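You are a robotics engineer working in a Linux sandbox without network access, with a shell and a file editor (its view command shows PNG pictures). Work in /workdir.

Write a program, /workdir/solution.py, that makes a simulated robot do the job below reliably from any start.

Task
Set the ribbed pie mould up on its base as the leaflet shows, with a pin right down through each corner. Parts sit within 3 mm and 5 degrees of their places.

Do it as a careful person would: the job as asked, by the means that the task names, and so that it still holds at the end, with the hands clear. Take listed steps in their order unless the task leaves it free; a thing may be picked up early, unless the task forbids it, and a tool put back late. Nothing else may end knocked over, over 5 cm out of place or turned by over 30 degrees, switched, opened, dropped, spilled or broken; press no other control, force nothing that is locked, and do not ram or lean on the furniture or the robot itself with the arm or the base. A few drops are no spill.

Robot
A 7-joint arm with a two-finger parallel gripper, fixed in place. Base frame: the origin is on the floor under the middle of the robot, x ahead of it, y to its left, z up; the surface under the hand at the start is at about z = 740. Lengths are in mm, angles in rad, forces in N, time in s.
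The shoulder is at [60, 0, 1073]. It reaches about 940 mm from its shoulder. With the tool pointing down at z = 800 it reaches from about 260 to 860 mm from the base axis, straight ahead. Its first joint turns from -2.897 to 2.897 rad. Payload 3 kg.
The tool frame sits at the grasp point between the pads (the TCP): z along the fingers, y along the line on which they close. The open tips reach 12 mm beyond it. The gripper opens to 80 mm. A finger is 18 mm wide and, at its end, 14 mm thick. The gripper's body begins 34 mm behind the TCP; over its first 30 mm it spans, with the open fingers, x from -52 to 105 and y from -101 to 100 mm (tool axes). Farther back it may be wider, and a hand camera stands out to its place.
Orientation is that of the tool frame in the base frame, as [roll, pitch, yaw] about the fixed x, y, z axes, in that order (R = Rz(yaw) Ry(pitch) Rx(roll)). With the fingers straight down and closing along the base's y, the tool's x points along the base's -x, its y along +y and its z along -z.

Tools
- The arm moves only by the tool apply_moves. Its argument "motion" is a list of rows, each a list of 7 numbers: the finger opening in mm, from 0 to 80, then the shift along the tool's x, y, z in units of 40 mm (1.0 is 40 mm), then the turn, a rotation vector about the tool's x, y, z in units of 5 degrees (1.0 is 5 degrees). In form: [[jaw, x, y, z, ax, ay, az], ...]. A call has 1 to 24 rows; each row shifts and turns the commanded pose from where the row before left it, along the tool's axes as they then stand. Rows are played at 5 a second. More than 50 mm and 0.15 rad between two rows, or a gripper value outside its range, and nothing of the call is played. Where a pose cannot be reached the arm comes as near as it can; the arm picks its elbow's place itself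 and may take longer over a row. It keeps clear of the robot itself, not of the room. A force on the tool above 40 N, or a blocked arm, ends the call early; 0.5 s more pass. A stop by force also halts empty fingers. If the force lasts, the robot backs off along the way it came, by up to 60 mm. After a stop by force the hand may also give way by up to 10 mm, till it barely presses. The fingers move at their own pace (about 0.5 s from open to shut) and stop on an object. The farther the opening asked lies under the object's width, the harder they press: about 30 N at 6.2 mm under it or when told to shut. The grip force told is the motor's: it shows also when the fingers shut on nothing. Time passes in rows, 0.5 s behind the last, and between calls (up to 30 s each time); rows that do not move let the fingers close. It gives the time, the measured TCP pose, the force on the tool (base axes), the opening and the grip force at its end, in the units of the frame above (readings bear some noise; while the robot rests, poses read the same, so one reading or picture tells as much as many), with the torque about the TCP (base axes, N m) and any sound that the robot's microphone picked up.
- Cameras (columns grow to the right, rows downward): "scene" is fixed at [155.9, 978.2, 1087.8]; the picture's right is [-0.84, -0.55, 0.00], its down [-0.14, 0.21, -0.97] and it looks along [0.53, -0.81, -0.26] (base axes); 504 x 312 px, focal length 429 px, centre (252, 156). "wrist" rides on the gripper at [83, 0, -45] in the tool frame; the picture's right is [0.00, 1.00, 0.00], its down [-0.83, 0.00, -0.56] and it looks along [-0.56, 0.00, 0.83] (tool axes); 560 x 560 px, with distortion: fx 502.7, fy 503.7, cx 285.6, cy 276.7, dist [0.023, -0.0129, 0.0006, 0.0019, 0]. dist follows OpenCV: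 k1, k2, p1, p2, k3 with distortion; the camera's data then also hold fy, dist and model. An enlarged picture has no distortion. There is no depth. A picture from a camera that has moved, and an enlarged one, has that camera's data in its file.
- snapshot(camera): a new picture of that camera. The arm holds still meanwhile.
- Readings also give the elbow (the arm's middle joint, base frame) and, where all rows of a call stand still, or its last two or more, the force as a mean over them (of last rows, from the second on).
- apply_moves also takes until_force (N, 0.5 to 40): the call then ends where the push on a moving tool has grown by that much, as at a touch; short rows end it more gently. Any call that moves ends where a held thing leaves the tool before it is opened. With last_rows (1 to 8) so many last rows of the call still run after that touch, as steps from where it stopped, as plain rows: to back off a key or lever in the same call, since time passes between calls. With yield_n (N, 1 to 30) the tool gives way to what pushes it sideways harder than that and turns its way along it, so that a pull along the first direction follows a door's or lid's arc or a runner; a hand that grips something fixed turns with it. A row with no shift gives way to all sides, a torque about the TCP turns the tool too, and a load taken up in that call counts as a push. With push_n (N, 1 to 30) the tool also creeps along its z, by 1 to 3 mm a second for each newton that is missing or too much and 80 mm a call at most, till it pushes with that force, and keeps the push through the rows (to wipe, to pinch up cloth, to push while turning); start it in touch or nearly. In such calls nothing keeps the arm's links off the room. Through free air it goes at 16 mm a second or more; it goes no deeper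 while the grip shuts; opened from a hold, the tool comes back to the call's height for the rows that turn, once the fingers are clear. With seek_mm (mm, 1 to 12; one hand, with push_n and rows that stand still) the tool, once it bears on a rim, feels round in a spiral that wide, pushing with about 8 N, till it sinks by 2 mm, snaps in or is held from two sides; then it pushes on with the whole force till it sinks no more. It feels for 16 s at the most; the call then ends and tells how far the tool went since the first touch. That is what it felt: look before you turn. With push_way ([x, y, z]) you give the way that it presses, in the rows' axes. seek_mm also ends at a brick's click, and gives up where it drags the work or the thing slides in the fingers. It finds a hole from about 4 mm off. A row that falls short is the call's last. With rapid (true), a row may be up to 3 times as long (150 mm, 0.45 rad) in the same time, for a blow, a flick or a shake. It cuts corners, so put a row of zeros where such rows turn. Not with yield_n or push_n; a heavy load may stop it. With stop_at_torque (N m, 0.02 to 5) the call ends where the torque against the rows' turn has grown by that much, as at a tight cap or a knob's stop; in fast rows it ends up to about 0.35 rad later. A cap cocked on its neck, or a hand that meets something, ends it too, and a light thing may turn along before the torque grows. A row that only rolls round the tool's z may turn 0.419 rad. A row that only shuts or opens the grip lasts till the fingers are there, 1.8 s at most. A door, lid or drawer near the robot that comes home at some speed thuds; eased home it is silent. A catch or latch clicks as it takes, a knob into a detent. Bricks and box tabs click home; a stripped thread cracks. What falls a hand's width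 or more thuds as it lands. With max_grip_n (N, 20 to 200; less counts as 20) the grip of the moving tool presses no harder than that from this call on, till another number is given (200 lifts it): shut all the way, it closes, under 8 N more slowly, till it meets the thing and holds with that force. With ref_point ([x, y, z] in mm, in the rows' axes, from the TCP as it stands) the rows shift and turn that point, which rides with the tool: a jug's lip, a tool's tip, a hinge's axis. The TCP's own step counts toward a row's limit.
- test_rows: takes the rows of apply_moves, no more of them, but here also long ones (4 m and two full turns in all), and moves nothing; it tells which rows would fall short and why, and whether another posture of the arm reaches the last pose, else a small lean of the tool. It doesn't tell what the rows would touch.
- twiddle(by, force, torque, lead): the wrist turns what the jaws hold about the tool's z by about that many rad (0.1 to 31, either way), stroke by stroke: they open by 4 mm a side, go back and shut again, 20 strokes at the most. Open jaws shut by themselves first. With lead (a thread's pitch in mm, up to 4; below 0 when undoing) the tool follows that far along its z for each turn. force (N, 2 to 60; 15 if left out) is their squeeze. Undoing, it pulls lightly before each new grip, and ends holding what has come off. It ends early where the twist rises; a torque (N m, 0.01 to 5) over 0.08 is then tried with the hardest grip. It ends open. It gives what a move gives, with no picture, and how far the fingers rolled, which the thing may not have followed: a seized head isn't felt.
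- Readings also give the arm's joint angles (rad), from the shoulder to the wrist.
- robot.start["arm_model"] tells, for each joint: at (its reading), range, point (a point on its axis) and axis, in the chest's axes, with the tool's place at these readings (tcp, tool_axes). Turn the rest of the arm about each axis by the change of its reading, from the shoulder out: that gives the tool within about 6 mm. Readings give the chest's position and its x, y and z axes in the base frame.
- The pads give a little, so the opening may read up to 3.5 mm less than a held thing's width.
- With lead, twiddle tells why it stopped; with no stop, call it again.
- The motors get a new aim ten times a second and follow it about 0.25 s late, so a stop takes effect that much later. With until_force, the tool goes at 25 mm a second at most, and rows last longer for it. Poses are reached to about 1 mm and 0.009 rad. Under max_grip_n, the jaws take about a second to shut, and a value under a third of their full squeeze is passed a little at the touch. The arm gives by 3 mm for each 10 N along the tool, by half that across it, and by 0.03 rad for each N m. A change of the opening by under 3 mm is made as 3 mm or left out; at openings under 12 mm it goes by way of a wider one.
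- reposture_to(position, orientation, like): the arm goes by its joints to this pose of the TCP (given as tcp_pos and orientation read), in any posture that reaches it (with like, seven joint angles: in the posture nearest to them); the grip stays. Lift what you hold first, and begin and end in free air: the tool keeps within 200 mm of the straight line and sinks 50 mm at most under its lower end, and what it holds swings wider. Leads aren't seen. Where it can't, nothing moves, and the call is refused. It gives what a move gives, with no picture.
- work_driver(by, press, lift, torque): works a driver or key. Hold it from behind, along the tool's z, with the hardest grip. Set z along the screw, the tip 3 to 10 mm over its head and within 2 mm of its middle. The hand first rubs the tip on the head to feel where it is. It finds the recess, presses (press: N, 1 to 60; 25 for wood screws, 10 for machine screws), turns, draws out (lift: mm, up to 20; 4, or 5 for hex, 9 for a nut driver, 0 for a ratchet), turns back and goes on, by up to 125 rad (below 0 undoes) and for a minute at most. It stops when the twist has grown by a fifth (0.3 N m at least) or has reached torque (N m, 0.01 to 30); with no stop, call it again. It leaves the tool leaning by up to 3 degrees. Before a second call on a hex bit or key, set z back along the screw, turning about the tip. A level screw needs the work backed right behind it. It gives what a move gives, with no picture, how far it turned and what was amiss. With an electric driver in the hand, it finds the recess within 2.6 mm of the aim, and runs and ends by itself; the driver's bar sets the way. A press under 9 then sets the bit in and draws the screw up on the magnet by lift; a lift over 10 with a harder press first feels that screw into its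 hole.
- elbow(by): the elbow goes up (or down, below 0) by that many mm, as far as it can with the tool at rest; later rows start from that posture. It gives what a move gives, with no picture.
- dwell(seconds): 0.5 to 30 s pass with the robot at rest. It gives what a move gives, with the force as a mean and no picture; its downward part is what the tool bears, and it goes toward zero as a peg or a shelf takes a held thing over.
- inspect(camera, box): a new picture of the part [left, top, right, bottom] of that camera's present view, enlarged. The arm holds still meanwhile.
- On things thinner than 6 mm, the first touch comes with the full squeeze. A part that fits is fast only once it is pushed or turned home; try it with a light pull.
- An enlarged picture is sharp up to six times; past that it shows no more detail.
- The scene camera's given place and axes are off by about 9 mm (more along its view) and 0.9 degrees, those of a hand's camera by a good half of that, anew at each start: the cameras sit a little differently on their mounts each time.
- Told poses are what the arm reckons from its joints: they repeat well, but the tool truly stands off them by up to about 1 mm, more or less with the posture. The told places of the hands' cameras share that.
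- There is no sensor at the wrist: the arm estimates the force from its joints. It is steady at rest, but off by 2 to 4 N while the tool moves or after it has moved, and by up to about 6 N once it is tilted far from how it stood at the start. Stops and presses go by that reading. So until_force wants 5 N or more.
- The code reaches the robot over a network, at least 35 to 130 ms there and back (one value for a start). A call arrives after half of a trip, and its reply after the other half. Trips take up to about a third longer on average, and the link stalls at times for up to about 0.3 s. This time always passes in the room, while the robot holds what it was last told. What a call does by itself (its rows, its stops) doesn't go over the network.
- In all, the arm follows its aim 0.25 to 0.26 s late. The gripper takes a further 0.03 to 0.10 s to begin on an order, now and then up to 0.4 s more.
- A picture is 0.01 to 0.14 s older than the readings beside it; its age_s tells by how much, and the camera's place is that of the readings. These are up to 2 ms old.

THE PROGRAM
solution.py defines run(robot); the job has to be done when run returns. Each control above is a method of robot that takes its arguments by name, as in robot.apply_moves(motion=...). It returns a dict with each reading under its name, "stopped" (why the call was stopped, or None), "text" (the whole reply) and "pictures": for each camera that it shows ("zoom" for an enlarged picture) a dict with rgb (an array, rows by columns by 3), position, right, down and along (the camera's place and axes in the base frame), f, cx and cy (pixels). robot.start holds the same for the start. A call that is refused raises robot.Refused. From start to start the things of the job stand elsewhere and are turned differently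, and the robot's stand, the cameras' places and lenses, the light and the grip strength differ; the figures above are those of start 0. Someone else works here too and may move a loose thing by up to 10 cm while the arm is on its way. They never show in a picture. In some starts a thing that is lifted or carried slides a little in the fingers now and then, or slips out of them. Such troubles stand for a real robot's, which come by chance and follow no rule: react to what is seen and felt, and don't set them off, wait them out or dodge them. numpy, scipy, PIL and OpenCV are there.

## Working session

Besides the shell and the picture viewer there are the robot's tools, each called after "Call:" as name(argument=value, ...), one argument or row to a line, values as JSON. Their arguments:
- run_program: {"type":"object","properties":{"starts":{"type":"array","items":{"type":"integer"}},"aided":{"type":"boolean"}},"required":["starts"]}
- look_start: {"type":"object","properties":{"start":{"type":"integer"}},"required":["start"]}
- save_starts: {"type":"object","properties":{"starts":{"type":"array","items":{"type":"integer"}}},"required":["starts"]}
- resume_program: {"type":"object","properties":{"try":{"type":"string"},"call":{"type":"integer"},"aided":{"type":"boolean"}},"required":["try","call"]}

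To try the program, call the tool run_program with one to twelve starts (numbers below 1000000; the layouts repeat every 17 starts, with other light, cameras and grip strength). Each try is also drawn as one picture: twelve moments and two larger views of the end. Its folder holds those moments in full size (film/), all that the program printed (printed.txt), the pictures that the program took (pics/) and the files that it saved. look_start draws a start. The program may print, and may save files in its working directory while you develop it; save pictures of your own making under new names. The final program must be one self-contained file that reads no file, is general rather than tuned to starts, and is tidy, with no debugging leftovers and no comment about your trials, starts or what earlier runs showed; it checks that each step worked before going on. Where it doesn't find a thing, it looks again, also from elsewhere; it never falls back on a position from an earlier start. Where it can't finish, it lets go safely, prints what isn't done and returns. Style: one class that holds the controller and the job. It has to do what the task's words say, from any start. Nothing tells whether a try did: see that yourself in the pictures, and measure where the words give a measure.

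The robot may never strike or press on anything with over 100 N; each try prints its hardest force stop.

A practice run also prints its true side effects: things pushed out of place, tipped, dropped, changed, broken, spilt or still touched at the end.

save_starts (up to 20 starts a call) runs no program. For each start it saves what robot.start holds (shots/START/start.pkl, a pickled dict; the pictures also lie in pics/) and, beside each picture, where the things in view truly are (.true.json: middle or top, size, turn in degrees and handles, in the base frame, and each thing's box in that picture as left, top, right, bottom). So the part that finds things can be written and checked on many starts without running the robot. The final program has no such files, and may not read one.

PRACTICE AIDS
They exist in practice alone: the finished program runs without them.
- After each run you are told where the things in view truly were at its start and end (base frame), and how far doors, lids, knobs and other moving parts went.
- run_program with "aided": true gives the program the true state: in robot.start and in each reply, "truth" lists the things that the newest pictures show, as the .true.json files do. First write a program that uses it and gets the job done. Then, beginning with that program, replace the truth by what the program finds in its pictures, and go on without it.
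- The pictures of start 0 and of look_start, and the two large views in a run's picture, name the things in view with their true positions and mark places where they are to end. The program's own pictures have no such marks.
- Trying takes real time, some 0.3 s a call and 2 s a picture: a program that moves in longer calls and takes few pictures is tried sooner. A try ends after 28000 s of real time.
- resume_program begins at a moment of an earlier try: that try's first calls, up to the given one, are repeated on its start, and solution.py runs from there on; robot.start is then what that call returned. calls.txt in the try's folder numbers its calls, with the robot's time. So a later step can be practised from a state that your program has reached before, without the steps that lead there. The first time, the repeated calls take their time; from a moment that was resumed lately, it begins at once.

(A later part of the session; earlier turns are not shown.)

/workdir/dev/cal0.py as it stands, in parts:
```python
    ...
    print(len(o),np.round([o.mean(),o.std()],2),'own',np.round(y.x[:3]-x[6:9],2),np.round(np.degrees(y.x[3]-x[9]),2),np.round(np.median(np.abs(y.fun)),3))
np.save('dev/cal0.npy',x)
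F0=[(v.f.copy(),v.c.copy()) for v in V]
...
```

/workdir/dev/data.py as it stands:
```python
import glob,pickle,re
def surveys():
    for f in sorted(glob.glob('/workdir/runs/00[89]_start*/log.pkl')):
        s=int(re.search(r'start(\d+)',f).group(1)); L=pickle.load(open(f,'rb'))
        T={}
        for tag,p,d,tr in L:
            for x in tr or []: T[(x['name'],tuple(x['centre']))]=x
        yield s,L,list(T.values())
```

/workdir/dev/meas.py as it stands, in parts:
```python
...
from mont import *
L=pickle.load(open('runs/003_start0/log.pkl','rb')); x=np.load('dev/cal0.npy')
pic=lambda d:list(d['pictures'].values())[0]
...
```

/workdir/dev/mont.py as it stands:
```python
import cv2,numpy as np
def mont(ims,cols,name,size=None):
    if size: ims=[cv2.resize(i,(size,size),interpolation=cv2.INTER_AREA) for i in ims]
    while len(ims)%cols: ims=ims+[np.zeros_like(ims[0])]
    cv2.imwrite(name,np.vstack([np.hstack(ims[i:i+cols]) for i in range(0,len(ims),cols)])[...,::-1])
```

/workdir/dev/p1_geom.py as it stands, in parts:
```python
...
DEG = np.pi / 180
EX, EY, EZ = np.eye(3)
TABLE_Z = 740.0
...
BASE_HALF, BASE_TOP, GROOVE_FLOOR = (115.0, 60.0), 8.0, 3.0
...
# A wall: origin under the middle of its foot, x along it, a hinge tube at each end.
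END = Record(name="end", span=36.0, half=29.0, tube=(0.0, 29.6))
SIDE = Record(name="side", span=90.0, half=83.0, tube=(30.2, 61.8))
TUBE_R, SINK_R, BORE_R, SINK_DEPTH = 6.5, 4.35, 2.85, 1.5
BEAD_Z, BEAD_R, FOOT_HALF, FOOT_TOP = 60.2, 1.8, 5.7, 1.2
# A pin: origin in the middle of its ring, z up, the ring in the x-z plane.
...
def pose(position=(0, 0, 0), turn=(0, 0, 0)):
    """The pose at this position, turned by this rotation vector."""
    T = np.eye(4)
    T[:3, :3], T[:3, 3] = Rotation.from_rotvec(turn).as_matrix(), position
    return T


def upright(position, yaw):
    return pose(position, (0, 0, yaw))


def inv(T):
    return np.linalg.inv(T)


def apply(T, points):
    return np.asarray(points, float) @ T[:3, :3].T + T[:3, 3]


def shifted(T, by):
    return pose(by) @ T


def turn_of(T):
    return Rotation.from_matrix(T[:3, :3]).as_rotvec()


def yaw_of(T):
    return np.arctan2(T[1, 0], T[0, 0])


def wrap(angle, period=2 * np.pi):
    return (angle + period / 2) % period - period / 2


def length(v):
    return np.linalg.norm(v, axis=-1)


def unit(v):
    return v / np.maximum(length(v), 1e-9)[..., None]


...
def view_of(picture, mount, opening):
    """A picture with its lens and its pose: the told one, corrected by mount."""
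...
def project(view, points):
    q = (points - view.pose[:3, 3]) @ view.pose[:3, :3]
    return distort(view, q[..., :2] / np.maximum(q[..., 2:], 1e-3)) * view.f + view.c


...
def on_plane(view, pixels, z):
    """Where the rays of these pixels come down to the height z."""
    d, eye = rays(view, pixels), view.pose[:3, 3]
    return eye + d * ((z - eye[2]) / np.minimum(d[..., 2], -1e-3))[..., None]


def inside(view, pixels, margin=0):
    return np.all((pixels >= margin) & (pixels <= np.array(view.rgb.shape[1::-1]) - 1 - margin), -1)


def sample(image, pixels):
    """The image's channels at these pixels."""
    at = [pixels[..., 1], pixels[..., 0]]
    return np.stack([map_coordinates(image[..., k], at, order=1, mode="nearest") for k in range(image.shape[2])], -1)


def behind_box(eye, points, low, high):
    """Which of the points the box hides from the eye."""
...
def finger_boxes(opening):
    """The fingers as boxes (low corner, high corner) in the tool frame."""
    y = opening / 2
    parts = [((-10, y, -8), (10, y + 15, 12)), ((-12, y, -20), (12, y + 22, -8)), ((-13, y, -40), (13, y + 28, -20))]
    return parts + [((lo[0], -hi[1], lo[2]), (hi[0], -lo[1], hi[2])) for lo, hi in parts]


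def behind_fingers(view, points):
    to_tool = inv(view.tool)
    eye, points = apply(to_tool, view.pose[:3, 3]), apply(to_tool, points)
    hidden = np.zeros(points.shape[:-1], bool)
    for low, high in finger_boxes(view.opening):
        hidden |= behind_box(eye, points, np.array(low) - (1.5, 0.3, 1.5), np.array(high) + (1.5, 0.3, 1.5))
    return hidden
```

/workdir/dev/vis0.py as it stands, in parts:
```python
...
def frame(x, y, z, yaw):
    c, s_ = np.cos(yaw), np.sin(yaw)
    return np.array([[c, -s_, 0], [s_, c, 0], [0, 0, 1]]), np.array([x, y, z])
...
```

View /workdir/pics/a.png

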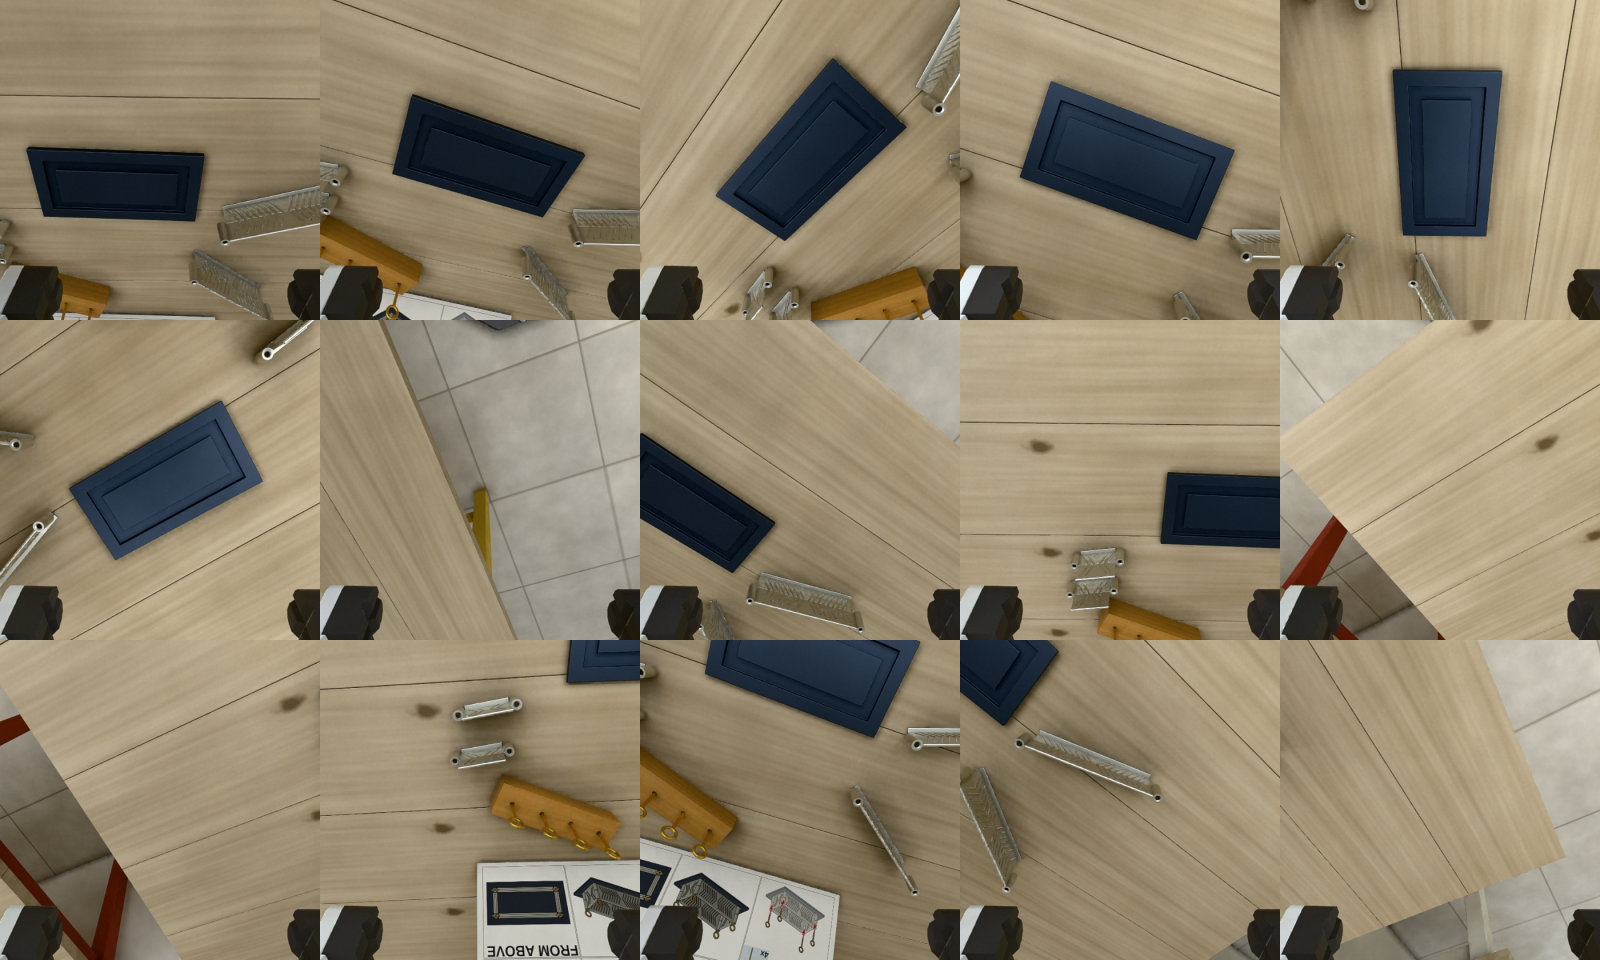

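```bash
cd /workdir; cat > dev/p2_fit.py <<'EOF'


# ---------------------------------------------------------------- outlines of the parts
# An outline is a function of the eye's place in the part's frame.  It gives the edges seen from there
# as rows of [point, tangent, way toward the brighter side (zero where that is not known)].

def line(a, b, count, brighter=(0, 0, 0)):
    a, b = np.asarray(a, float), np.asarray(b, float)
    points = a + np.linspace(0, 1, count)[:, None] * (b - a)
    return np.stack(np.broadcast_arrays(points, unit(b - a), np.asarray(brighter, float)), 1)


def circle(centre, radius, count, brighter_outside=0):
    angle = np.arange(count) * 2 * np.pi / count
    out = np.stack([np.cos(angle), np.sin(angle), 0 * angle], 1)
    return np.stack([centre + radius * out, np.cross(EZ, out), brighter_outside * out], 1)


def rod(eye, a, b, radius, count, brighter_outside=0, end_radius=None):
    """The two flanks of a round rod from a to b."""
    a, b = np.asarray(a, float), np.asarray(b, float)
    axis = unit(b - a)
    toward = eye - a - axis * ((eye - a) @ axis)
    sine = min(radius / length(toward), 0.9)
    flanks = [sine * unit(toward) + s * np.sqrt(1 - sine ** 2) * np.cross(axis, unit(toward)) for s in (-1, 1)]
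    end_radius = radius if end_radius is None else end_radius
    return np.concatenate([line(a + radius * n, b + end_radius * n, count, brighter_outside * n) for n in flanks])


def behind_tube(eye, points, x, heights):
    """Which of the points the upright tube at (x, 0) hides from the eye."""
    d, start = eye - points, points[:, :2] - (x, 0)
    a, b = (d[:, :2] ** 2).sum(1) + 1e-9, (start * d[:, :2]).sum(1)
    root = b * b - a * ((start ** 2).sum(1) - (TUBE_R - 0.2) ** 2)
    enter, leave = [(-b + s * np.sqrt(np.maximum(root, 0))) / a for s in (-1, 1)]
    levels = (np.array(heights)[:, None] - points[:, 2]) / (d[:, 2] + 1e-9)
    return (root > 0) & (np.maximum(np.maximum(enter, levels.min(0)), 1e-3) < np.minimum(leave, levels.max(0)))


def behind_wall(kind, eye, points, margin=0.0):
    """Which of the points a wall hides from the eye, all in the wall's frame."""
    hidden = np.zeros(len(points), bool)
    for half, low, high in ((0.7, 0, BEAD_Z), (BEAD_R - 0.6, BEAD_Z - 1.2, BEAD_Z + 1.2), (FOOT_HALF - 0.3, 0, 0.8)):
        hidden |= behind_box(eye, points, np.array([-kind.half + 0.3, -half, low]) - margin,
                             np.array([kind.half - 0.3, half, high]) + margin)
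    for x in (-kind.span, kind.span):
        if margin:
            size = np.array([TUBE_R + margin, TUBE_R + margin, 0])
            hidden |= behind_box(eye, points, (x, 0, kind.tube[0]) - size, (x, 0, kind.tube[1]) + size)
    return hidden


def box_outline(half, top, brighter_outside):
    def outline(eye):
        edges = []
        for across, along, reach, run in ((EX, EY, half[0], half[1] - 3), (EY, EX, half[1], half[0] - 3)):
            for out in (across, -across):
                middle = out * reach + EZ * (0 if eye @ out > reach else top)
                edges.append(line(middle - along * run, middle + along * run, int(run / 2), brighter_outside * out))
        return np.concatenate(edges)
    return outline


base_outline = box_outline(BASE_HALF, BASE_TOP, 1)


def mouth_outline(eye, centre=(0, 0, 0), count=32):
    """The top of a tube: its rim, its countersink and its dark bore."""
    centre = np.asarray(centre, float)
    bore = circle(centre - SINK_DEPTH * EZ, BORE_R, count, 1)
    sight = eye - bore[:, 0]
    through = bore[:, 0] + sight * SINK_DEPTH / sight[:, 2:] - centre
    return np.concatenate([circle(centre, TUBE_R, count), circle(centre, SINK_R, count),
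                           bore[length(through) < SINK_R - 0.3]])


def wall_outline(kind):
    def outline(eye):
        count, run = int(kind.half / 1.5), kind.half - 1
        edges = np.concatenate(
            [rod(eye, (-run, 0, BEAD_Z), (run, 0, BEAD_Z), BEAD_R, count)]
            + [line((-run, y, FOOT_TOP), (run, y, FOOT_TOP), count) for y in (-FOOT_HALF, FOOT_HALF)]
            + [line((x, -5, FOOT_TOP), (x, 5, FOOT_TOP), 6) for x in (-kind.half, kind.half)])
        low, high = kind.tube
        tubes = []
        for x in (-kind.span, kind.span):
            edges = edges[~behind_tube(eye, edges[:, 0], x, kind.tube)]
            hem = circle(np.array([x, 0, low]), TUBE_R, 32)
            hem = hem[(unit(eye - hem[:, 0]) * (hem[:, 0] - (x, 0, low))).sum(1) > 0.3]
            tubes += [mouth_outline(eye, (x, 0, high)), hem, rod(eye, (x, 0, low + 1), (x, 0, high - 1), TUBE_R, 12)]
        edges = np.concatenate([edges] + tubes)
        return edges[~behind_wall(kind, eye, edges[:, 0])]
    return outline


# ---------------------------------------------------------------- fitting outlines to pictures

def tone(view):
    """The picture, smoothed, on a scale where equal steps mean about equal contrast."""
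    if not hasattr(view, "tone"):
        view.tone = cv2.GaussianBlur(view.rgb, (0, 0), 0.6) / np.median(view.rgb.mean(2).clip(90, None))
    return view.tone


def find_edges(view, outline, T, reach, paint, hidden):
    """Seeks each edge of the outline in the picture, up to reach mm to either side of where T puts it."""
    eye = view.pose[:3, 3]
    edges = outline(apply(inv(T), eye))
    points = apply(T, edges[:, 0])
    pixels = project(view, points)
    seen = inside(view, pixels, 3) & ~behind_fingers(view, points)
    if hidden:
        seen &= ~hidden(view, points)
    edges, points, pixels = edges[seen], points[seen], pixels[seen]
    if not len(points):
        return None
    normal = unit(project(view, points + 0.05 * edges[:, 1] @ T[:3, :3].T) - pixels) @ [[0, 1], [-1, 0]]
    polarity = np.sign(((project(view, points + 0.05 * edges[:, 2] @ T[:3, :3].T) - pixels) * normal).sum(1))
    scale = view.f[0] / ((points - eye) @ view.pose[:3, 2])
    width = np.maximum(reach * scale, 1.5)
    step = max(0.33, width.max() / 40)
    offsets = np.arange(-np.ceil(width.max() / step) - 6, np.ceil(width.max() / step) + 7) * step
    profile = sample(paint(view), pixels[:, None] + normal[:, None] * offsets[:, None])
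    slope = gaussian_filter1d(profile, 1.5, axis=1, order=1) / step
    strength = np.where(polarity[:, None] == 0, np.sqrt((slope ** 2).mean(2)), slope.mean(2) * polarity[:, None])
    before, here, after = strength[:, :-2], strength[:, 1:-1], strength[:, 2:]
    away = np.abs(offsets[1:-1]) / width[:, None]
    merit = np.where((here >= before) & (here > after) & (away <= 1), here * (1 - 0.6 * away ** 2), 0)
    at = np.arange(len(points)), merit.argmax(1)
    offset = offsets[1:-1][at[1]] + step * (before[at] - after[at]) / np.minimum(
        2 * (before[at] - 2 * here[at] + after[at]), -1e-9)
    weight = np.where(merit[at] > 0, np.clip((here[at] - 0.012) / 0.04, 0, 1), 0)
    offset = np.where(weight > 0, offset, 0)
    return Record(view=view, points=edges[:, 0], pixels=pixels + normal * offset[:, None], normal=normal,
                  weight=weight, scale=scale, width=width)


def misfit(found, T):
    return ((project(found.view, apply(T, found.points)) - found.pixels) * found.normal).sum(1)


def fit(views, outline, guess, spread, reaches, paint=tone, hidden=None):
    """Moves the outline from guess onto the edges in the pictures.

    spread tells how far it may be from guess, along and about its own axes; reaches gives the width
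    of the search in each round.  The result holds the pose, the share of the edges in view that were
    found where it puts them (support), their number (count) and the pose's uncertainty (doubt).
    """
    spread = np.asarray(spread, float)
    free = np.flatnonzero(spread)
    change = np.zeros(6)

    def posed(x):
        return guess @ pose(x[:3], x[3:])

    for reach in reaches:
        found = [f for f in (find_edges(v, outline, posed(change), reach, paint, hidden) for v in views) if f]
        if not found:
            return Record(pose=guess, support=0.0, count=0, doubt=spread)
        weight, scale, width = (np.concatenate([getattr(f, k) for f in found]) for k in ("weight", "scale", "width"))
        noise = np.hypot(0.3, 0.04 * scale)

        def residual(x):
            return np.concatenate([misfit(f, posed(x)) for f in found])

        error = residual(change)
        slopes = np.stack([(residual(change + 1e-4 * np.eye(6)[k]) - error) / 1e-4 for k in free], 1)
        step = np.zeros(len(free))
        for tolerance in (1.0, 0.6, 0.35, 0.25, 0.25):
            miss = (error + slopes @ step) / np.maximum(tolerance * width, noise)
            trust = weight / (1 + miss ** 2) ** 2 / (3 * noise) ** 2
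            certainty = slopes.T @ (slopes * trust[:, None]) + np.diag(spread[free] ** -2)
            step = -np.linalg.solve(certainty, slopes.T @ (trust * error) + change[free] / spread[free] ** 2)
        change[free] += step
    doubt = np.zeros(6)
    doubt[free] = np.sqrt(np.diag(np.linalg.inv(certainty)))
    hits = weight * (np.abs(residual(change)) < 2 * noise)
    return Record(pose=posed(change), support=hits.mean(), count=hits.sum(), doubt=doubt)


def fit_mount(views, base, mount):
    """Finds how the camera sits on the hand from views of the base; gives (mount, base, error in px)."""
    def unpack(x):
        return mount @ pose(x[:3], x[3:6]), shifted(base, x[6:9]) @ upright((0, 0, 0), x[9])

    found = []
    for view in views:
        own = fit([view], base_outline, base, (30, 30, 30, 0, 0, 0.2), (25, 12, 5, 2))
        edges = find_edges(view, base_outline, own.pose, 1.5, tone, None)
        if edges and own.support > 0.4:
            found.append(edges)
    if len(found) < 3:
        return mount, base, np.inf

    def residual(x):
        seat, T = unpack(x)
        for f in found:
            f.view.pose = f.view.told @ seat
        prior = np.r_[x[:3] / 20, x[3:6] / (2 * DEG), (T[2, 3] - TABLE_Z) / 3]
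        return np.concatenate([misfit(f, T) * f.weight for f in found] + [prior])

    result = least_squares(residual, np.zeros(10), loss="soft_l1", f_scale=0.5, x_scale="jac")
    return *unpack(result.x), np.percentile(np.abs(residual(result.x)), 75)
EOF
cat > dev/p3_find.py <<'EOF'


# ---------------------------------------------------------------- finding things

def hue(view):
    """How warm each pixel's colour is: the log of red over blue."""
    smooth = cv2.GaussianBlur(view.rgb, (0, 0), 1.0)
    return np.log((smooth[..., 0] + 8) / (smooth[..., 2] + 8))


def clear_of_fingers(view):
    """The mask of the pixels that the fingers don't cover."""
    mask = np.ones(view.rgb.shape[:2], np.uint8)
    for low, high in finger_boxes(view.opening):
        corners = np.array(np.meshgrid(*zip(np.array(low) - 2, np.array(high) + 2))).reshape(3, -1).T
        hull = cv2.convexHull(project(view, apply(view.tool, corners)).clip(-5000, 5000).astype(np.int32))
        cv2.fillConvexPoly(mask, hull, 0)
    return mask > 0


def patches(view, mask, z, least):
    """The mask's patches of at least so many mm2, each as the smallest rectangle round it at height z."""
    mask = cv2.morphologyEx((mask & clear_of_fingers(view)).astype(np.uint8), cv2.MORPH_OPEN, np.ones((5, 5)))
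    found = []
    for contour in cv2.findContours(mask, cv2.RETR_EXTERNAL, cv2.CHAIN_APPROX_NONE)[0]:
        rim = on_plane(view, contour[:, 0], z)[:, :2].astype(np.float32)
        area = cv2.contourArea(rim)
        if area >= least:
            middle, (a, b), angle = cv2.minAreaRect(rim)
            found.append(Record(pose=upright((*middle, TABLE_Z), angle * DEG + (a < b) * np.pi / 2),
                                size=np.array([max(a, b), min(a, b)]), area=area))
    return sorted(found, key=lambda patch: -patch.area)


def base_patches(view):
    """Dark blue patches that may be the base or a part of it."""
    light, warmth = view.rgb.mean(2), hue(view)
    bright = light > np.percentile(light, 70)
    mask = (light < 0.62 * np.median(light[bright])) & (warmth < np.median(warmth[bright]) - 0.4)
    return [p for p in patches(view, mask, TABLE_Z + BASE_TOP, 2500) if p.size[0] < 290 and p.size[1] < 175]


def whole_base(view, z):
    """The base, where the picture shows all of it, else None."""
    for patch in base_patches(view):
        if np.all(np.abs(patch.size / BASE_HALF / 2 - 1) < 0.18):
            patch.pose[2, 3] = z
            found = fit([view], base_outline, patch.pose, (20, 20, 20, 0, 0, 0.2), (12, 6, 3, 1.5))
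            if found.support > 0.55:
                return found.pose
    return None


def bores(view, z):
    """Places at height z where the picture shows a dark spot of a bore's size, the clearest first."""
    light = np.log(view.rgb.mean(2) + 15)
    corners = on_plane(view, np.array(np.meshgrid([0, light.shape[1]], [0, light.shape[0]])).reshape(2, -1).T, z)
    eye = view.pose[:3, 3]
    low, high = [np.clip(f(corners[:, :2], 0), eye[:2] - 520, eye[:2] + 520) for f in (np.min, np.max)]
    grid = np.stack(np.meshgrid(np.arange(low[0], high[0], 0.8), np.arange(low[1], high[1], 0.8), [z]), -1)[:, :, 0]
    pixels = project(view, grid).astype(np.float32)
    plan = cv2.GaussianBlur(cv2.remap(light, pixels, None, cv2.INTER_LINEAR), (0, 0), 1.1)
    ring = np.stack([np.roll(plan, (round(6 * np.sin(a)), round(6 * np.cos(a))), (0, 1))
                     for a in np.arange(10) * np.pi / 5])
    depth = cv2.GaussianBlur(np.partition(ring, 1, axis=0)[1] - plan, (0, 0), 0.8)
    valid = inside(view, pixels, 6) & (cv2.remap(clear_of_fingers(view).astype(np.uint8), pixels, None, 0) > 0)
    peaks = (depth == cv2.dilate(depth, np.ones((9, 9)))) & (depth > 0.2) & valid
    return grid[peaks][np.argsort(-depth[peaks])][:60]


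def walls_in(view, kind, z):
    """The walls of this kind that stand at height z in the picture."""
    spots = bores(view, z + kind.tube[1] - SINK_DEPTH)
    outline, found = wall_outline(kind), []
    for i, j in zip(*np.nonzero(np.triu(np.abs(length(spots[:, None] - spots) - 2 * kind.span) < 2 + kind.span / 40))):
        way = spots[j] - spots[i]
        guess = upright((*(spots[i] + way / 2)[:2], z), np.arctan2(way[1], way[0]))
        found.append(fit([view], outline, guess, (2, 2, 1, 0, 0, 0.04), (1.2, 0.8, 0.5)))
    return sorted(found, key=lambda f: -f.support)
EOF
cat > dev/t1.py <<'EOF'
import sys,time,pickle;sys.path.insert(0,'dev')
from data import *
for f in ('p1_geom','p2_fit','p3_find'): exec(open(f'dev/{f}.py').read())
def mk(p,d,mount):
    v=view_of(p,mount,d['opening']); v.tool=pose(d['tcp_pos'],Rotation.from_euler('xyz',d['orientation']).as_rotvec()); return v
if __name__=='__main__':
  M={}
  for s,L,T in surveys():
    t0=time.time()
    V=[mk(p,d,np.eye(4)) for t,p,d,tr in L if t=='cal']
    b=whole_base(V[0],740)
    mount,b,err=fit_mount(V,b,np.eye(4)); M[s]=(mount,b)
    tb=[x for x in T if x['name']=='mould base'][0]
    own=[fit([v],base_outline,b,(30,30,30,0,0,.2),(2,1.5)) for v in V]
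    print(s,np.round(mount[:3,3],1),np.round(turn_of(mount)/DEG,2),'base',np.round(b[:3,3]-tb['centre']+[0,0,4],1),round(wrap(yaw_of(b)-tb['yaw']*DEG,np.pi)/DEG,2),round(err,2),'own',np.round(np.std([o.pose[:3,3] for o in own],0),2),np.round(min(o.support for o in own),2),round(time.time()-t0,1),[len(base_patches(mk(p,d,np.eye(4)))) for t,p,d,tr in L if t in('start',)])
  pickle.dump(M,open('dev/mounts.pkl','wb'))
EOF
python3 dev/t1.py
```

```text
119 [-2.  -2.8 -2.6] [-0.26  0.29  0.3 ] base [ 1.7  0.1 -0.1] -0.53 0.25 own [0.14 0.03 0.21] 0.99 0.3 [2]
120 [ -2.1  -3.4 -10.8] [-0.51  0.5   0.26] base [-0.5  0.2 -0.7] -0.65 0.54 own [0.27 0.25 0.35] 0.96 0.3 [1]
121 [-1.  -6.6 -3. ] [-0.04  0.04  0.09] base [-1.  -0.5 -1.8] -0.35 0.49 own [0.3  0.26 0.88] 0.9 0.2 [0]
122 [  1.3  -5.  -11.7] [-0.34  0.37 -0.11] base [ 0.7 -0.2 -1.3] -0.19 0.31 own [0.2  0.09 0.42] 0.96 0.2 [1]
123 [ 1.5 -3.6 -6.9] [-0.24  0.05  0.61] base [-0.5 -1.1 -0.8] 0.12 0.37 own [0.17 0.19 0.52] 0.96 0.2 [0]
124 [-0.1  1.4 -7.4] [-0.18 -0.33 -0.06] base [-0.   0.5  0.3] -0.32 0.32 own [0.25 0.25 0.57] 0.99 0.2 [1]
125 [-5.1 -4.1 -3.5] [ 0.22  0.24 -0.82] base [-0.1  0.3  0.1] 0.39 0.37 own [0.8  0.3  0.66] 0.34 0.2 [1]
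126 [-2.5  2.2  8.6] [-0.35 -0.03 -0.85] base [-0.2  0.4 -1. ] 1.02 0.36 own [0.22 0.09 0.47] 0.97 0.2 [2]
127 [0.2 1.9 1.6] [ 0.08 -1.1   0.57] base [-1.7 -1.1 -1.4] -0.94 0.43 own [0.28 0.21 0.67] 0.98 0.2 [2]
128 [ 1.1 -1.1 -7.2] [-0.25  0.02  0.32] base [0.4 0.2 1.1] 0.36 0.32 own [0.12 0.24 0.48] 0.98 0.2 [0]
129 [ -3.1  -0.6 -10.9] [-0.42 -0.23  0.3 ] base [ 0.1  0.6 -0.9] -0.3 0.3 own [0.09 0.11 0.5 ] 0.97 0.2 [1]
130 [-4.7 -0.5 -3.5] [-0.33 -0.66  0.38] base [ 0.4 -0.8 -0. ] 0.06 0.32 own [0.09 0.16 0.35] 0.99 0.2 [2]
131 [ -6.5   3.2 -16.5] [-0.18  0.26  0.37] base [1.4 0.9 0. ] 0.03 0.33 own [0.23 0.1  0.34] 0.99 0.2 [0]
132 [1.  1.9 0.1] [-0.33 -0.18  0.95] base [ 0.2 -0.8 -0.4] -0.85 0.37 own [0.1  0.21 0.59] 0.97 0.2 [1]
133 [9.9 0.1 2.8] [-0.19 -0.42  0.75] base [-0.5 -0.1  1.2] -0.73 0.46 own [0.41 0.18 0.43] 0.98 0.2 [2]
134 [ 2.4 -0.1 -0.6] [ 0.29  1.17 -1.08] base [ 1.4  0.2 -0.5] 1.58 0.41 own [0.15 0.18 0.39] 0.96 0.2 [1]
135 [-0.1 -6.8 -5.3] [-1.01  0.19  0.1 ] base [-0.4  0.9 -0.3] 0.56 0.28 own [0.18 0.06 0.33] 0.99 0.3 [2]
```

```bash
cd /workdir; sed -i "s/mount,b,err=fit_mount(V,b,np.eye(4)); M/mount,b,err=fit_mount(V,b,np.eye(4)); V=[mk(p,d,mount) for t,p,d,tr in L]; V=[v for v in V if inside(v,project(v,b[:3,3]),-20)]; mount,b,err=fit_mount(V,b,mount); M/" dev/t1.py; python3 dev/t1.py | cut -c1-130
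cat > dev/t2.py <<'EOF'
import sys;sys.path.insert(0,'dev')
from t1 import *
M=pickle.load(open('dev/mounts.pkl','rb'))
for s,L,T in surveys():
    mount,b=M[s]; t0=time.time(); out={}; false=[]
    for k,(t,p,d,tr) in enumerate(L):
        v=mk(p,d,mount)
        for kind in (END,SIDE):
            tt=[x for x in T if x['name']=='mould '+kind.name]
            for f in walls_in(v,kind,b[2,3]):
                e=[(length(f.pose[:2,3]-x['centre'][:2]),abs(wrap(yaw_of(f.pose)-x['yaw']*DEG,np.pi))/DEG) for x in tt]; i=np.argmin([a for a,_ in e])
                if e[i][0]<4 and e[i][1]<3: out.setdefault((kind.name,int(i)),[]).append(round(float(f.support),2))
                else: false.append((round(float(f.support),2),kind.name,k,int(e[i][0])))
    print(s,round(time.time()-t0,1),[sorted(out.get((n,i),[]))[::-1][:3] for n in('end','side') for i in(0,1)],len(false),sorted(false)[::-1][:3])
EOF
python3 dev/t2.py
```

```text
119 [-2.7 -2.5 -2.6] [-0.22  0.38 -0.03] base [ 1.8  0.1 -0.2] -0.2 0.32 own [0.49 0.24 0.53] 0.98 0.6 [2]
120 [ -2.8  -0.7 -11.3] [-0.17  0.6  -0.55] base [-0.5  0.3 -0.1] 0.21 0.76 own [1.35 0.74 1.11] 0.98 0.6 [1]
121 [ 1.  -4.8 -2.7] [ 0.26 -0.27  0.01] base [-0.9 -0.5 -2.1] -0.32 0.53 own [0.79 0.5  0.84] 0.83 0.5 [0]
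122 [  1.5  -4.8 -11.5] [-0.32  0.34 -0.14] base [ 0.7 -0.1 -1.3] -0.17 0.39 own [0.38 0.3  0.56] 0.96 0.5 [1]
123 [ 1.1 -3.1 -6.8] [-0.16  0.11  0.21] base [-0.5 -1.1 -0.9] 0.53 0.45 own [0.59 0.48 0.73] 0.88 0.5 [0]
124 [ 1.   1.5 -7.3] [-0.18 -0.49  0.01] base [0.  0.5 0.3] -0.43 0.46 own [0.9  0.38 1.14] 0.99 0.5 [1]
125 [-5.5 -4.7 -2.9] [ 0.18  0.28 -0.87] base [-0.2  0.4 -0.3] 0.45 0.53 own [0.8  0.62 0.8 ] 0.98 0.5 [1]
126 [-1.4  2.5  8.7] [-0.3  -0.21 -0.22] base [-0.2  0.4 -1.1] 0.36 0.43 own [0.66 0.45 0.67] 0.91 0.5 [2]
127 [2.3 2.6 2.6] [ 0.22 -1.41  0.12] base [-1.6 -1.1 -2. ] -0.57 0.56 own [1.29 0.33 1.17] 0.74 0.5 [2]
128 [ 0.9 -0.8 -7.1] [-0.21  0.05  0.27] base [0.5 0.2 1. ] 0.4 0.38 own [0.67 0.69 1.24] 0.97 0.4 [0]
129 [ -4.8   1.2 -10.8] [-0.15  0.02 -0.09] base [ 0.1  0.6 -0.9] 0.14 0.41 own [1.6  0.65 1.03] 0.95 0.5 [1]
130 [-7.  0. -3.] [-0.24 -0.31 -0.  ] base [ 0.5 -0.8 -0.3] 0.52 0.43 own [0.48 0.32 0.5 ] 0.95 0.6 [2]
131 [ -4.    4.3 -16. ] [ 0.   -0.11  0.67] base [ 1.5  0.9 -0.5] -0.37 0.43 own [0.55 0.28 0.51] 0.92 0.6 [0]
132 [-0.1  3.   0.6] [-0.14  0.01  0.35] base [ 0.2 -0.9 -0.7] -0.21 0.52 own [2.65 1.16 2.08] 0.83 0.6 [1]
133 [ 9.  -1.3  2.8] [-0.38 -0.28  0.06] base [-0.6 -0.1  1.2] -0.02 0.47 own [0.45 0.52 0.65] 0.97 0.5 [2]
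134 [ 5.7  0.5 -0.4] [ 0.37  0.67 -0.14] base [ 1.5  0.3 -0.4] 0.56 0.49 own [0.47 0.4  0.51] 0.96 0.6 [1]
135 [ 1.1 -7.5 -4.8] [-1.11  0.02  0.7 ] base [-0.4  0.9 -0.4] -0.07 0.37 own [0.39 0.24 0.29] 0.94 0.5 [2]
119 4.8 [[0.52, 0.46], [0.53, 0.52], [0.44, 0.41], [0.42]] 171 [(0.37, 'side', 12, 105), (0.35, 'end', 12, 517), (0.35, 'end', 0, 6)]
120 3.9 [[0.54, 0.49], [0.51], [0.5, 0.47], [0.43]] 102 [(0.39, 'end', 12, 509), (0.34, 'side', 0, 146), (0.33, 'end', 8, 7)]
121 3.2 [[0.61, 0.57, 0.5], [0.55, 0.49], [0.5, 0.37], [0.58]] 49 [(0.35, 'end', 0, 9), (0.34, 'end', 12, 535), (0.31, 'end', 12, 546)]
122 8.5 [[0.57], [0.59], [0.55, 0.5], [0.54, 0.47]] 443 [(0.43, 'end', 12, 583), (0.42, 'side', 12, 129), (0.42, 'side', 12, 95)]
123 3.5 [[0.52, 0.51, 0.5], [0.53], [0.41], [0.54]] 105 [(0.42, 'end', 1, 35), (0.32, 'end', 1, 7), (0.29, 'end', 12, 469)]
124 3.1 [[0.48], [0.61, 0.56, 0.54], [0.5], [0.46]] 57 [(0.45, 'side', 13, 30), (0.4, 'end', 12, 573), (0.37, 'end', 10, 58)]
125 4.2 [[0.58, 0.55], [0.57, 0.55, 0.49], [0.43, 0.41], [0.7]] 142 [(0.43, 'end', 2, 24), (0.31, 'side', 12, 126), (0.31, 'end', 12, 485)]
126 6.9 [[0.55], [0.66, 0.58], [0.52], [0.62]] 312 [(0.37, 'end', 12, 535), (0.37, 'end', 12, 491), (0.37, 'end', 8, 71)]
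127 3.6 [[0.44, 0.39], [0.53, 0.43], [0.51], [0.44]] 77 [(0.39, 'end', 13, 505), (0.31, 'end', 12, 489), (0.3, 'side', 4, 155)]
128 3.2 [[0.54, 0.52, 0.5], [0.61, 0.54, 0.45], [0.41], []] 40 [(0.39, 'end', 2, 14), (0.38, 'end', 12, 464), (0.33, 'end', 12, 469)]
129 4.4 [[0.46], [0.58, 0.57, 0.55], [0.56, 0.46, 0.46], [0.43]] 100 [(0.52, 'end', 7, 61), (0.5, 'end', 8, 62), (0.37, 'end', 7, 12)]
130 6.1 [[0.63, 0.61, 0.57], [0.63, 0.62, 0.59], [0.52, 0.41], [0.45]] 279 [(0.58, 'end', 8, 39), (0.54, 'end', 0, 39), (0.51, 'end', 2, 39)]
131 3.5 [[0.42], [0.53], [0.42, 0.38], [0.51]] 84 [(0.43, 'end', 1, 598), (0.41, 'side', 1, 36), (0.39, 'side', 12, 34)]
132 4.2 [[0.42], [0.52], [0.45], [0.36]] 119 [(0.34, 'side', 1, 177), (0.32, 'side', 12, 178), (0.32, 'end', 8, 8)]
133 3.6 [[0.61, 0.56], [0.52, 0.52, 0.51], [0.53], [0.56]] 57 [(0.46, 'side', 0, 83), (0.41, 'side', 13, 83), (0.37, 'end', 12, 422)]
134 4.1 [[0.51, 0.48, 0.38], [0.56, 0.43, 0.41], [0.42], [0.66, 0.56]] 107 [(0.34, 'end', 4, 62), (0.3, 'side', 12, 96), (0.28, 'end', 12, 482)]
135 3.9 [[0.68, 0.66, 0.64], [0.62, 0.56, 0.56], [0.54, 0.46], []] 127 [(0.38, 'end', 8, 8), (0.32, 'end', 11, 452), (0.31, 'end', 12, 341)]
```

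```bash
cd /workdir; cat > dev/dims.py <<'EOF'
import sys;sys.path.insert(0,'dev')
import t1
from t1 import *
from mont import *
x=np.load('dev/cal0.npy'); mount=pose(x[:3],x[3:6])
L=pickle.load(open('runs/003_start0/log.pkl','rb'))
pic=lambda d:list(d['pictures'].values())[0]
def mk2(d):
    v=view_of(pic(d),mount,80); v.tool=v.told@inv(TOLD); return v
st=pickle.load(open('shots/0/start.pkl','rb')); v0=mk(st['pictures']['wrist'],st,np.eye(4)); TOLD=inv(v0.tool)@v0.told
V=[mk2(d) for t,d in L]
E0=upright((440.14,73.4,739.7),np.radians(88.1)); S0=upright((532.7,511.5,739.7),np.radians(123.8))
L4=pickle.load(open('runs/004_start0/log.pkl','rb')); V4=[mk2(d) for t,d in L4 if t in('pre','at')]
for v in V4: v.opening=30
sets=[(END,E0,[V[i]]) for i in(15,17,19,21,23)]+[(END,E0,[V4[0]]),(END,E0,[V4[1]])]+[(SIDE,S0,[V[i],V[i+1]]) for i in(25,28,31)]+[(SIDE,S0,[V4[2]]),(SIDE,S0,[V4[3]])]
poses=[]
for kind,T,vs in sets:
    f=fit(vs,wall_outline(kind),T,(2,2,2,.003,.003,.02),(1.5,1,.6,.4,.3)); poses.append(f.pose)
names=['TUBE_R','SINK_R','BORE_R','SINK_DEPTH','BEAD_Z','BEAD_R','FOOT_HALF','FOOT_TOP']
def get(): return np.array([getattr(t1,n) for n in names]+[END.half,END.tube[1],SIDE.half,*SIDE.tube])
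def put(q):
    for n,a in zip(names,q): setattr(t1,n,a)
    END.half=q[8];END.tube=(0,q[9]);SIDE.half=q[10];SIDE.tube=(q[11],q[12])
q=get()
for it in range(6):
    rows=[];rhs=[]
    for k,(kind,T,vs) in enumerate(sets):
        for v in vs:
            put(q); F=find_edges(v,wall_outline(kind),poses[k],.45 if it<3 else .25,tone,None); eye=apply(inv(poses[k]),v.pose[:3,3])
            e=misfit(F,poses[k]); J=np.zeros((len(e),len(q)+6*len(sets)))
            for j in range(len(q)):
                q2=q.copy();q2[j]+=1e-3;put(q2); P=wall_outline(kind)(eye)[:,0]
                d=length(F.points[:,None]-P); G=Record(**vars(F)); G.points=np.where(d.min(1)[:,None]<.01,P[d.argmin(1)],F.points); J[:,j]=(misfit(G,poses[k])-e)/1e-3
            for j in range(6):
                d=np.eye(6)[j]*1e-4; J[:,len(q)+6*k+j]=(misfit(F,poses[k]@pose(d[:3],d[3:]))-e)/1e-4
            w=np.sqrt(F.weight)/(1+(e/F.scale/.15)**2)/F.scale/.1
            rows.append(J*w[:,None]);rhs.append(-e*w)
    pr=np.r_[np.full(len(q),2.),np.tile([.1,.1,.1,1e4,1e4,1],len(sets))]; pr[7]=1e3
    s=np.linalg.lstsq(np.vstack(rows+[np.diag(pr)]),np.concatenate(rhs+[np.zeros(len(pr))]),rcond=None)[0]
    q=q+s[:len(q)]
    for k in range(len(sets)): d=s[len(q)+6*k:][:6]; poses[k]=poses[k]@pose(d[:3],d[3:])
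    print(np.round(q,2))
put(q)
def draw(v,outline,T,im=None):
    im=v.rgb.astype(np.uint8).copy() if im is None else im
    for p in project(v,apply(T,outline(apply(inv(T),v.pose[:3,3]))[:,0])):
        if np.abs(p).max()<2000: cv2.circle(im,tuple(np.int32(p*16)),12,(255,0,255),-1,cv2.LINE_AA,4)
    return im
for (kind,T,vs),P in zip(sets,poses): print(kind.name,np.round(P[:3,3]-T[:3,3],2),np.round(turn_of(inv(T)@P)/DEG,2),round(fit(vs,wall_outline(kind),P,(2,2,2,.003,.003,.02),(.3,)).support,2))
mont([draw(sets[k][2][0],wall_outline(sets[k][0]),poses[k]) for k in(1,6,11)],3,'pics/a.png')
EOF
python3 dev/dims.py
```

```text
[ 6.49  4.27  3.01  1.32 60.1   1.81  5.75  1.2  28.85 29.53 82.97 30.41
 61.8 ]
[ 6.49  4.25  3.03  1.28 60.01  1.82  5.79  1.2  28.75 29.46 82.94 30.45
 61.77]
[ 6.49  4.25  3.03  1.27 59.94  1.84  5.82  1.2  28.69 29.4  82.91 30.46
 61.75]
[ 6.49  4.25  3.03  1.27 59.9   1.84  5.84  1.2  28.65 29.35 82.9  30.48
 61.74]
[ 6.48  4.25  3.03  1.27 59.87  1.85  5.85  1.2  28.63 29.32 82.89 30.49
 61.72]
[ 6.48  4.25  3.03  1.27 59.86  1.85  5.87  1.2  28.61 29.29 82.88 30.51
 61.71]
end [0.68 0.21 1.69] [-0.09  0.   -0.46] 0.82
end [-0.44  0.3   1.17] [-0.12 -0.   -0.53] 0.72
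end [ 0.05 -1.2   1.44] [ 0.06 -0.08 -0.54] 0.73
end [ 0.21 -1.38  1.29] [-0.1  -0.21 -0.54] 0.85
end [-0.59 -1.03  1.13] [-0.05 -0.17 -0.62] 0.77
end [-0.04 -1.45  1.55] [-0.01 -0.03 -0.57] 0.63
end [-0.09 -1.65  1.7 ] [ 0.04 -0.09 -0.57] 0.74
side [-1.01 -0.75  0.76] [ 0.21  0.01 -0.12] 0.78
side [-0.47 -0.19  1.11] [0.24 0.01 0.01] 0.77
side [ 0.19 -0.68  1.5 ] [ 0.37 -0.11 -0.05] 0.72
side [ 0.46 -1.39  1.46] [ 0.31 -0.1  -0.01] 0.7
side [ 0.23 -1.57  1.08] [ 0.17 -0.2   0.11] 0.86
```

View /workdir/pics/a.png

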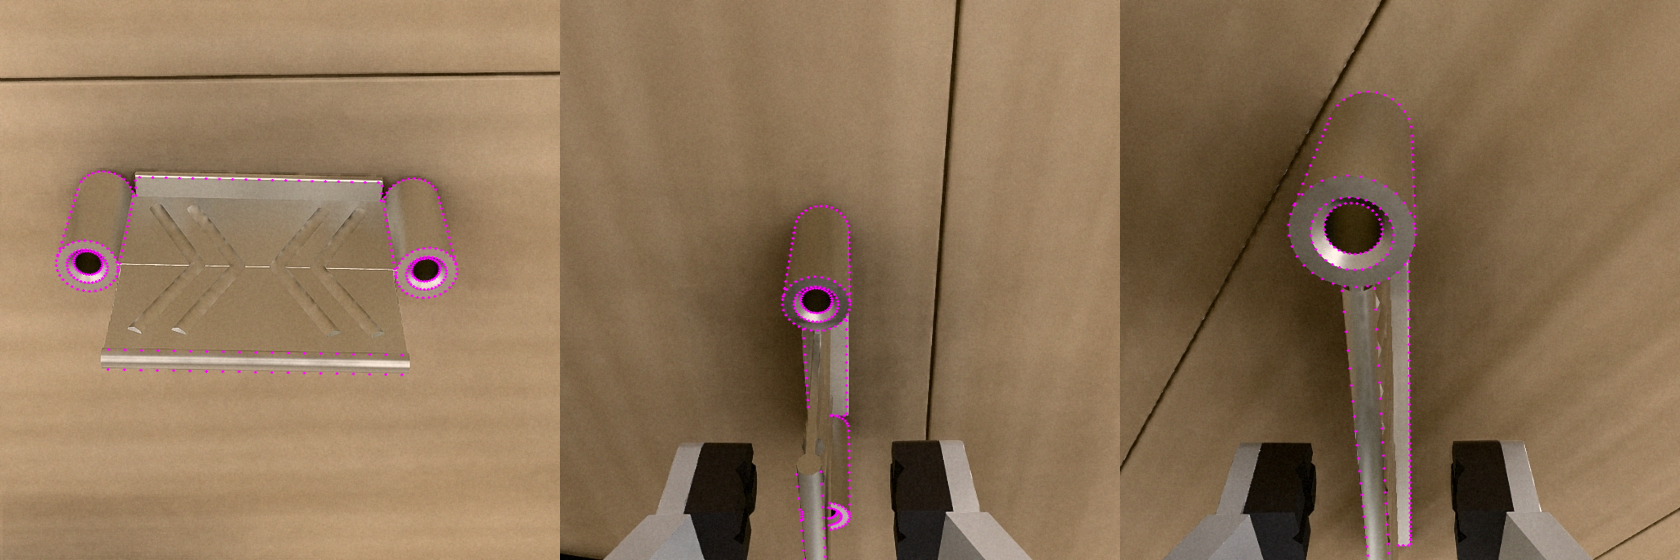

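```bash
cd /workdir; python3 - <<'EOF'
import re
s=open('dev/p1_geom.py').read()
s=s.replace('half=29.0, tube=(0.0, 29.6))','half=28.7, tube=(0.0, 29.5))').replace('half=83.0, tube=(30.2, 61.8))','half=82.9, tube=(30.6, 61.8))')
s=s.replace('6.5, 4.35, 2.85, 1.5','6.5, 4.25, 3.0, 1.25').replace('60.2, 1.8, 5.7, 1.2','60.0, 1.8, 5.85, 1.35')
open('dev/p1_geom.py','w').write(s)
s=open('dev/dims.py').read()
s=s.replace("for it in range(6):","for it in range(0):").replace("mont([draw","""
import itertools
ims=[]
for k in (1,3,4,7,8):
    kind,T,vs=sets[k]; v=vs[0]; P=fit(vs,wall_outline(kind),poses[k],(2,2,2,.0003,.0003,.02),(.3,)).pose
    im=draw(v,wall_outline(kind),P); c=project(v,apply(P,[(-1 if k<7 else 1)*(kind.half-6),0,58])).astype(int)
    if not inside(v,c): c=project(v,apply(P,[-(kind.half-6),0,58])).astype(int)
    ims.append(cv2.resize(cv2.getRectSubPix(im,(110,110),tuple(map(float,c))),(330,330),interpolation=cv2.INTER_CUBIC))
mont(ims,5,'pics/b.png')
mont([draw""")
open('dev/dims2.py','w').write(s)
EOF
python3 dev/dims2.py >/dev/null
```

```text
(no output)
```

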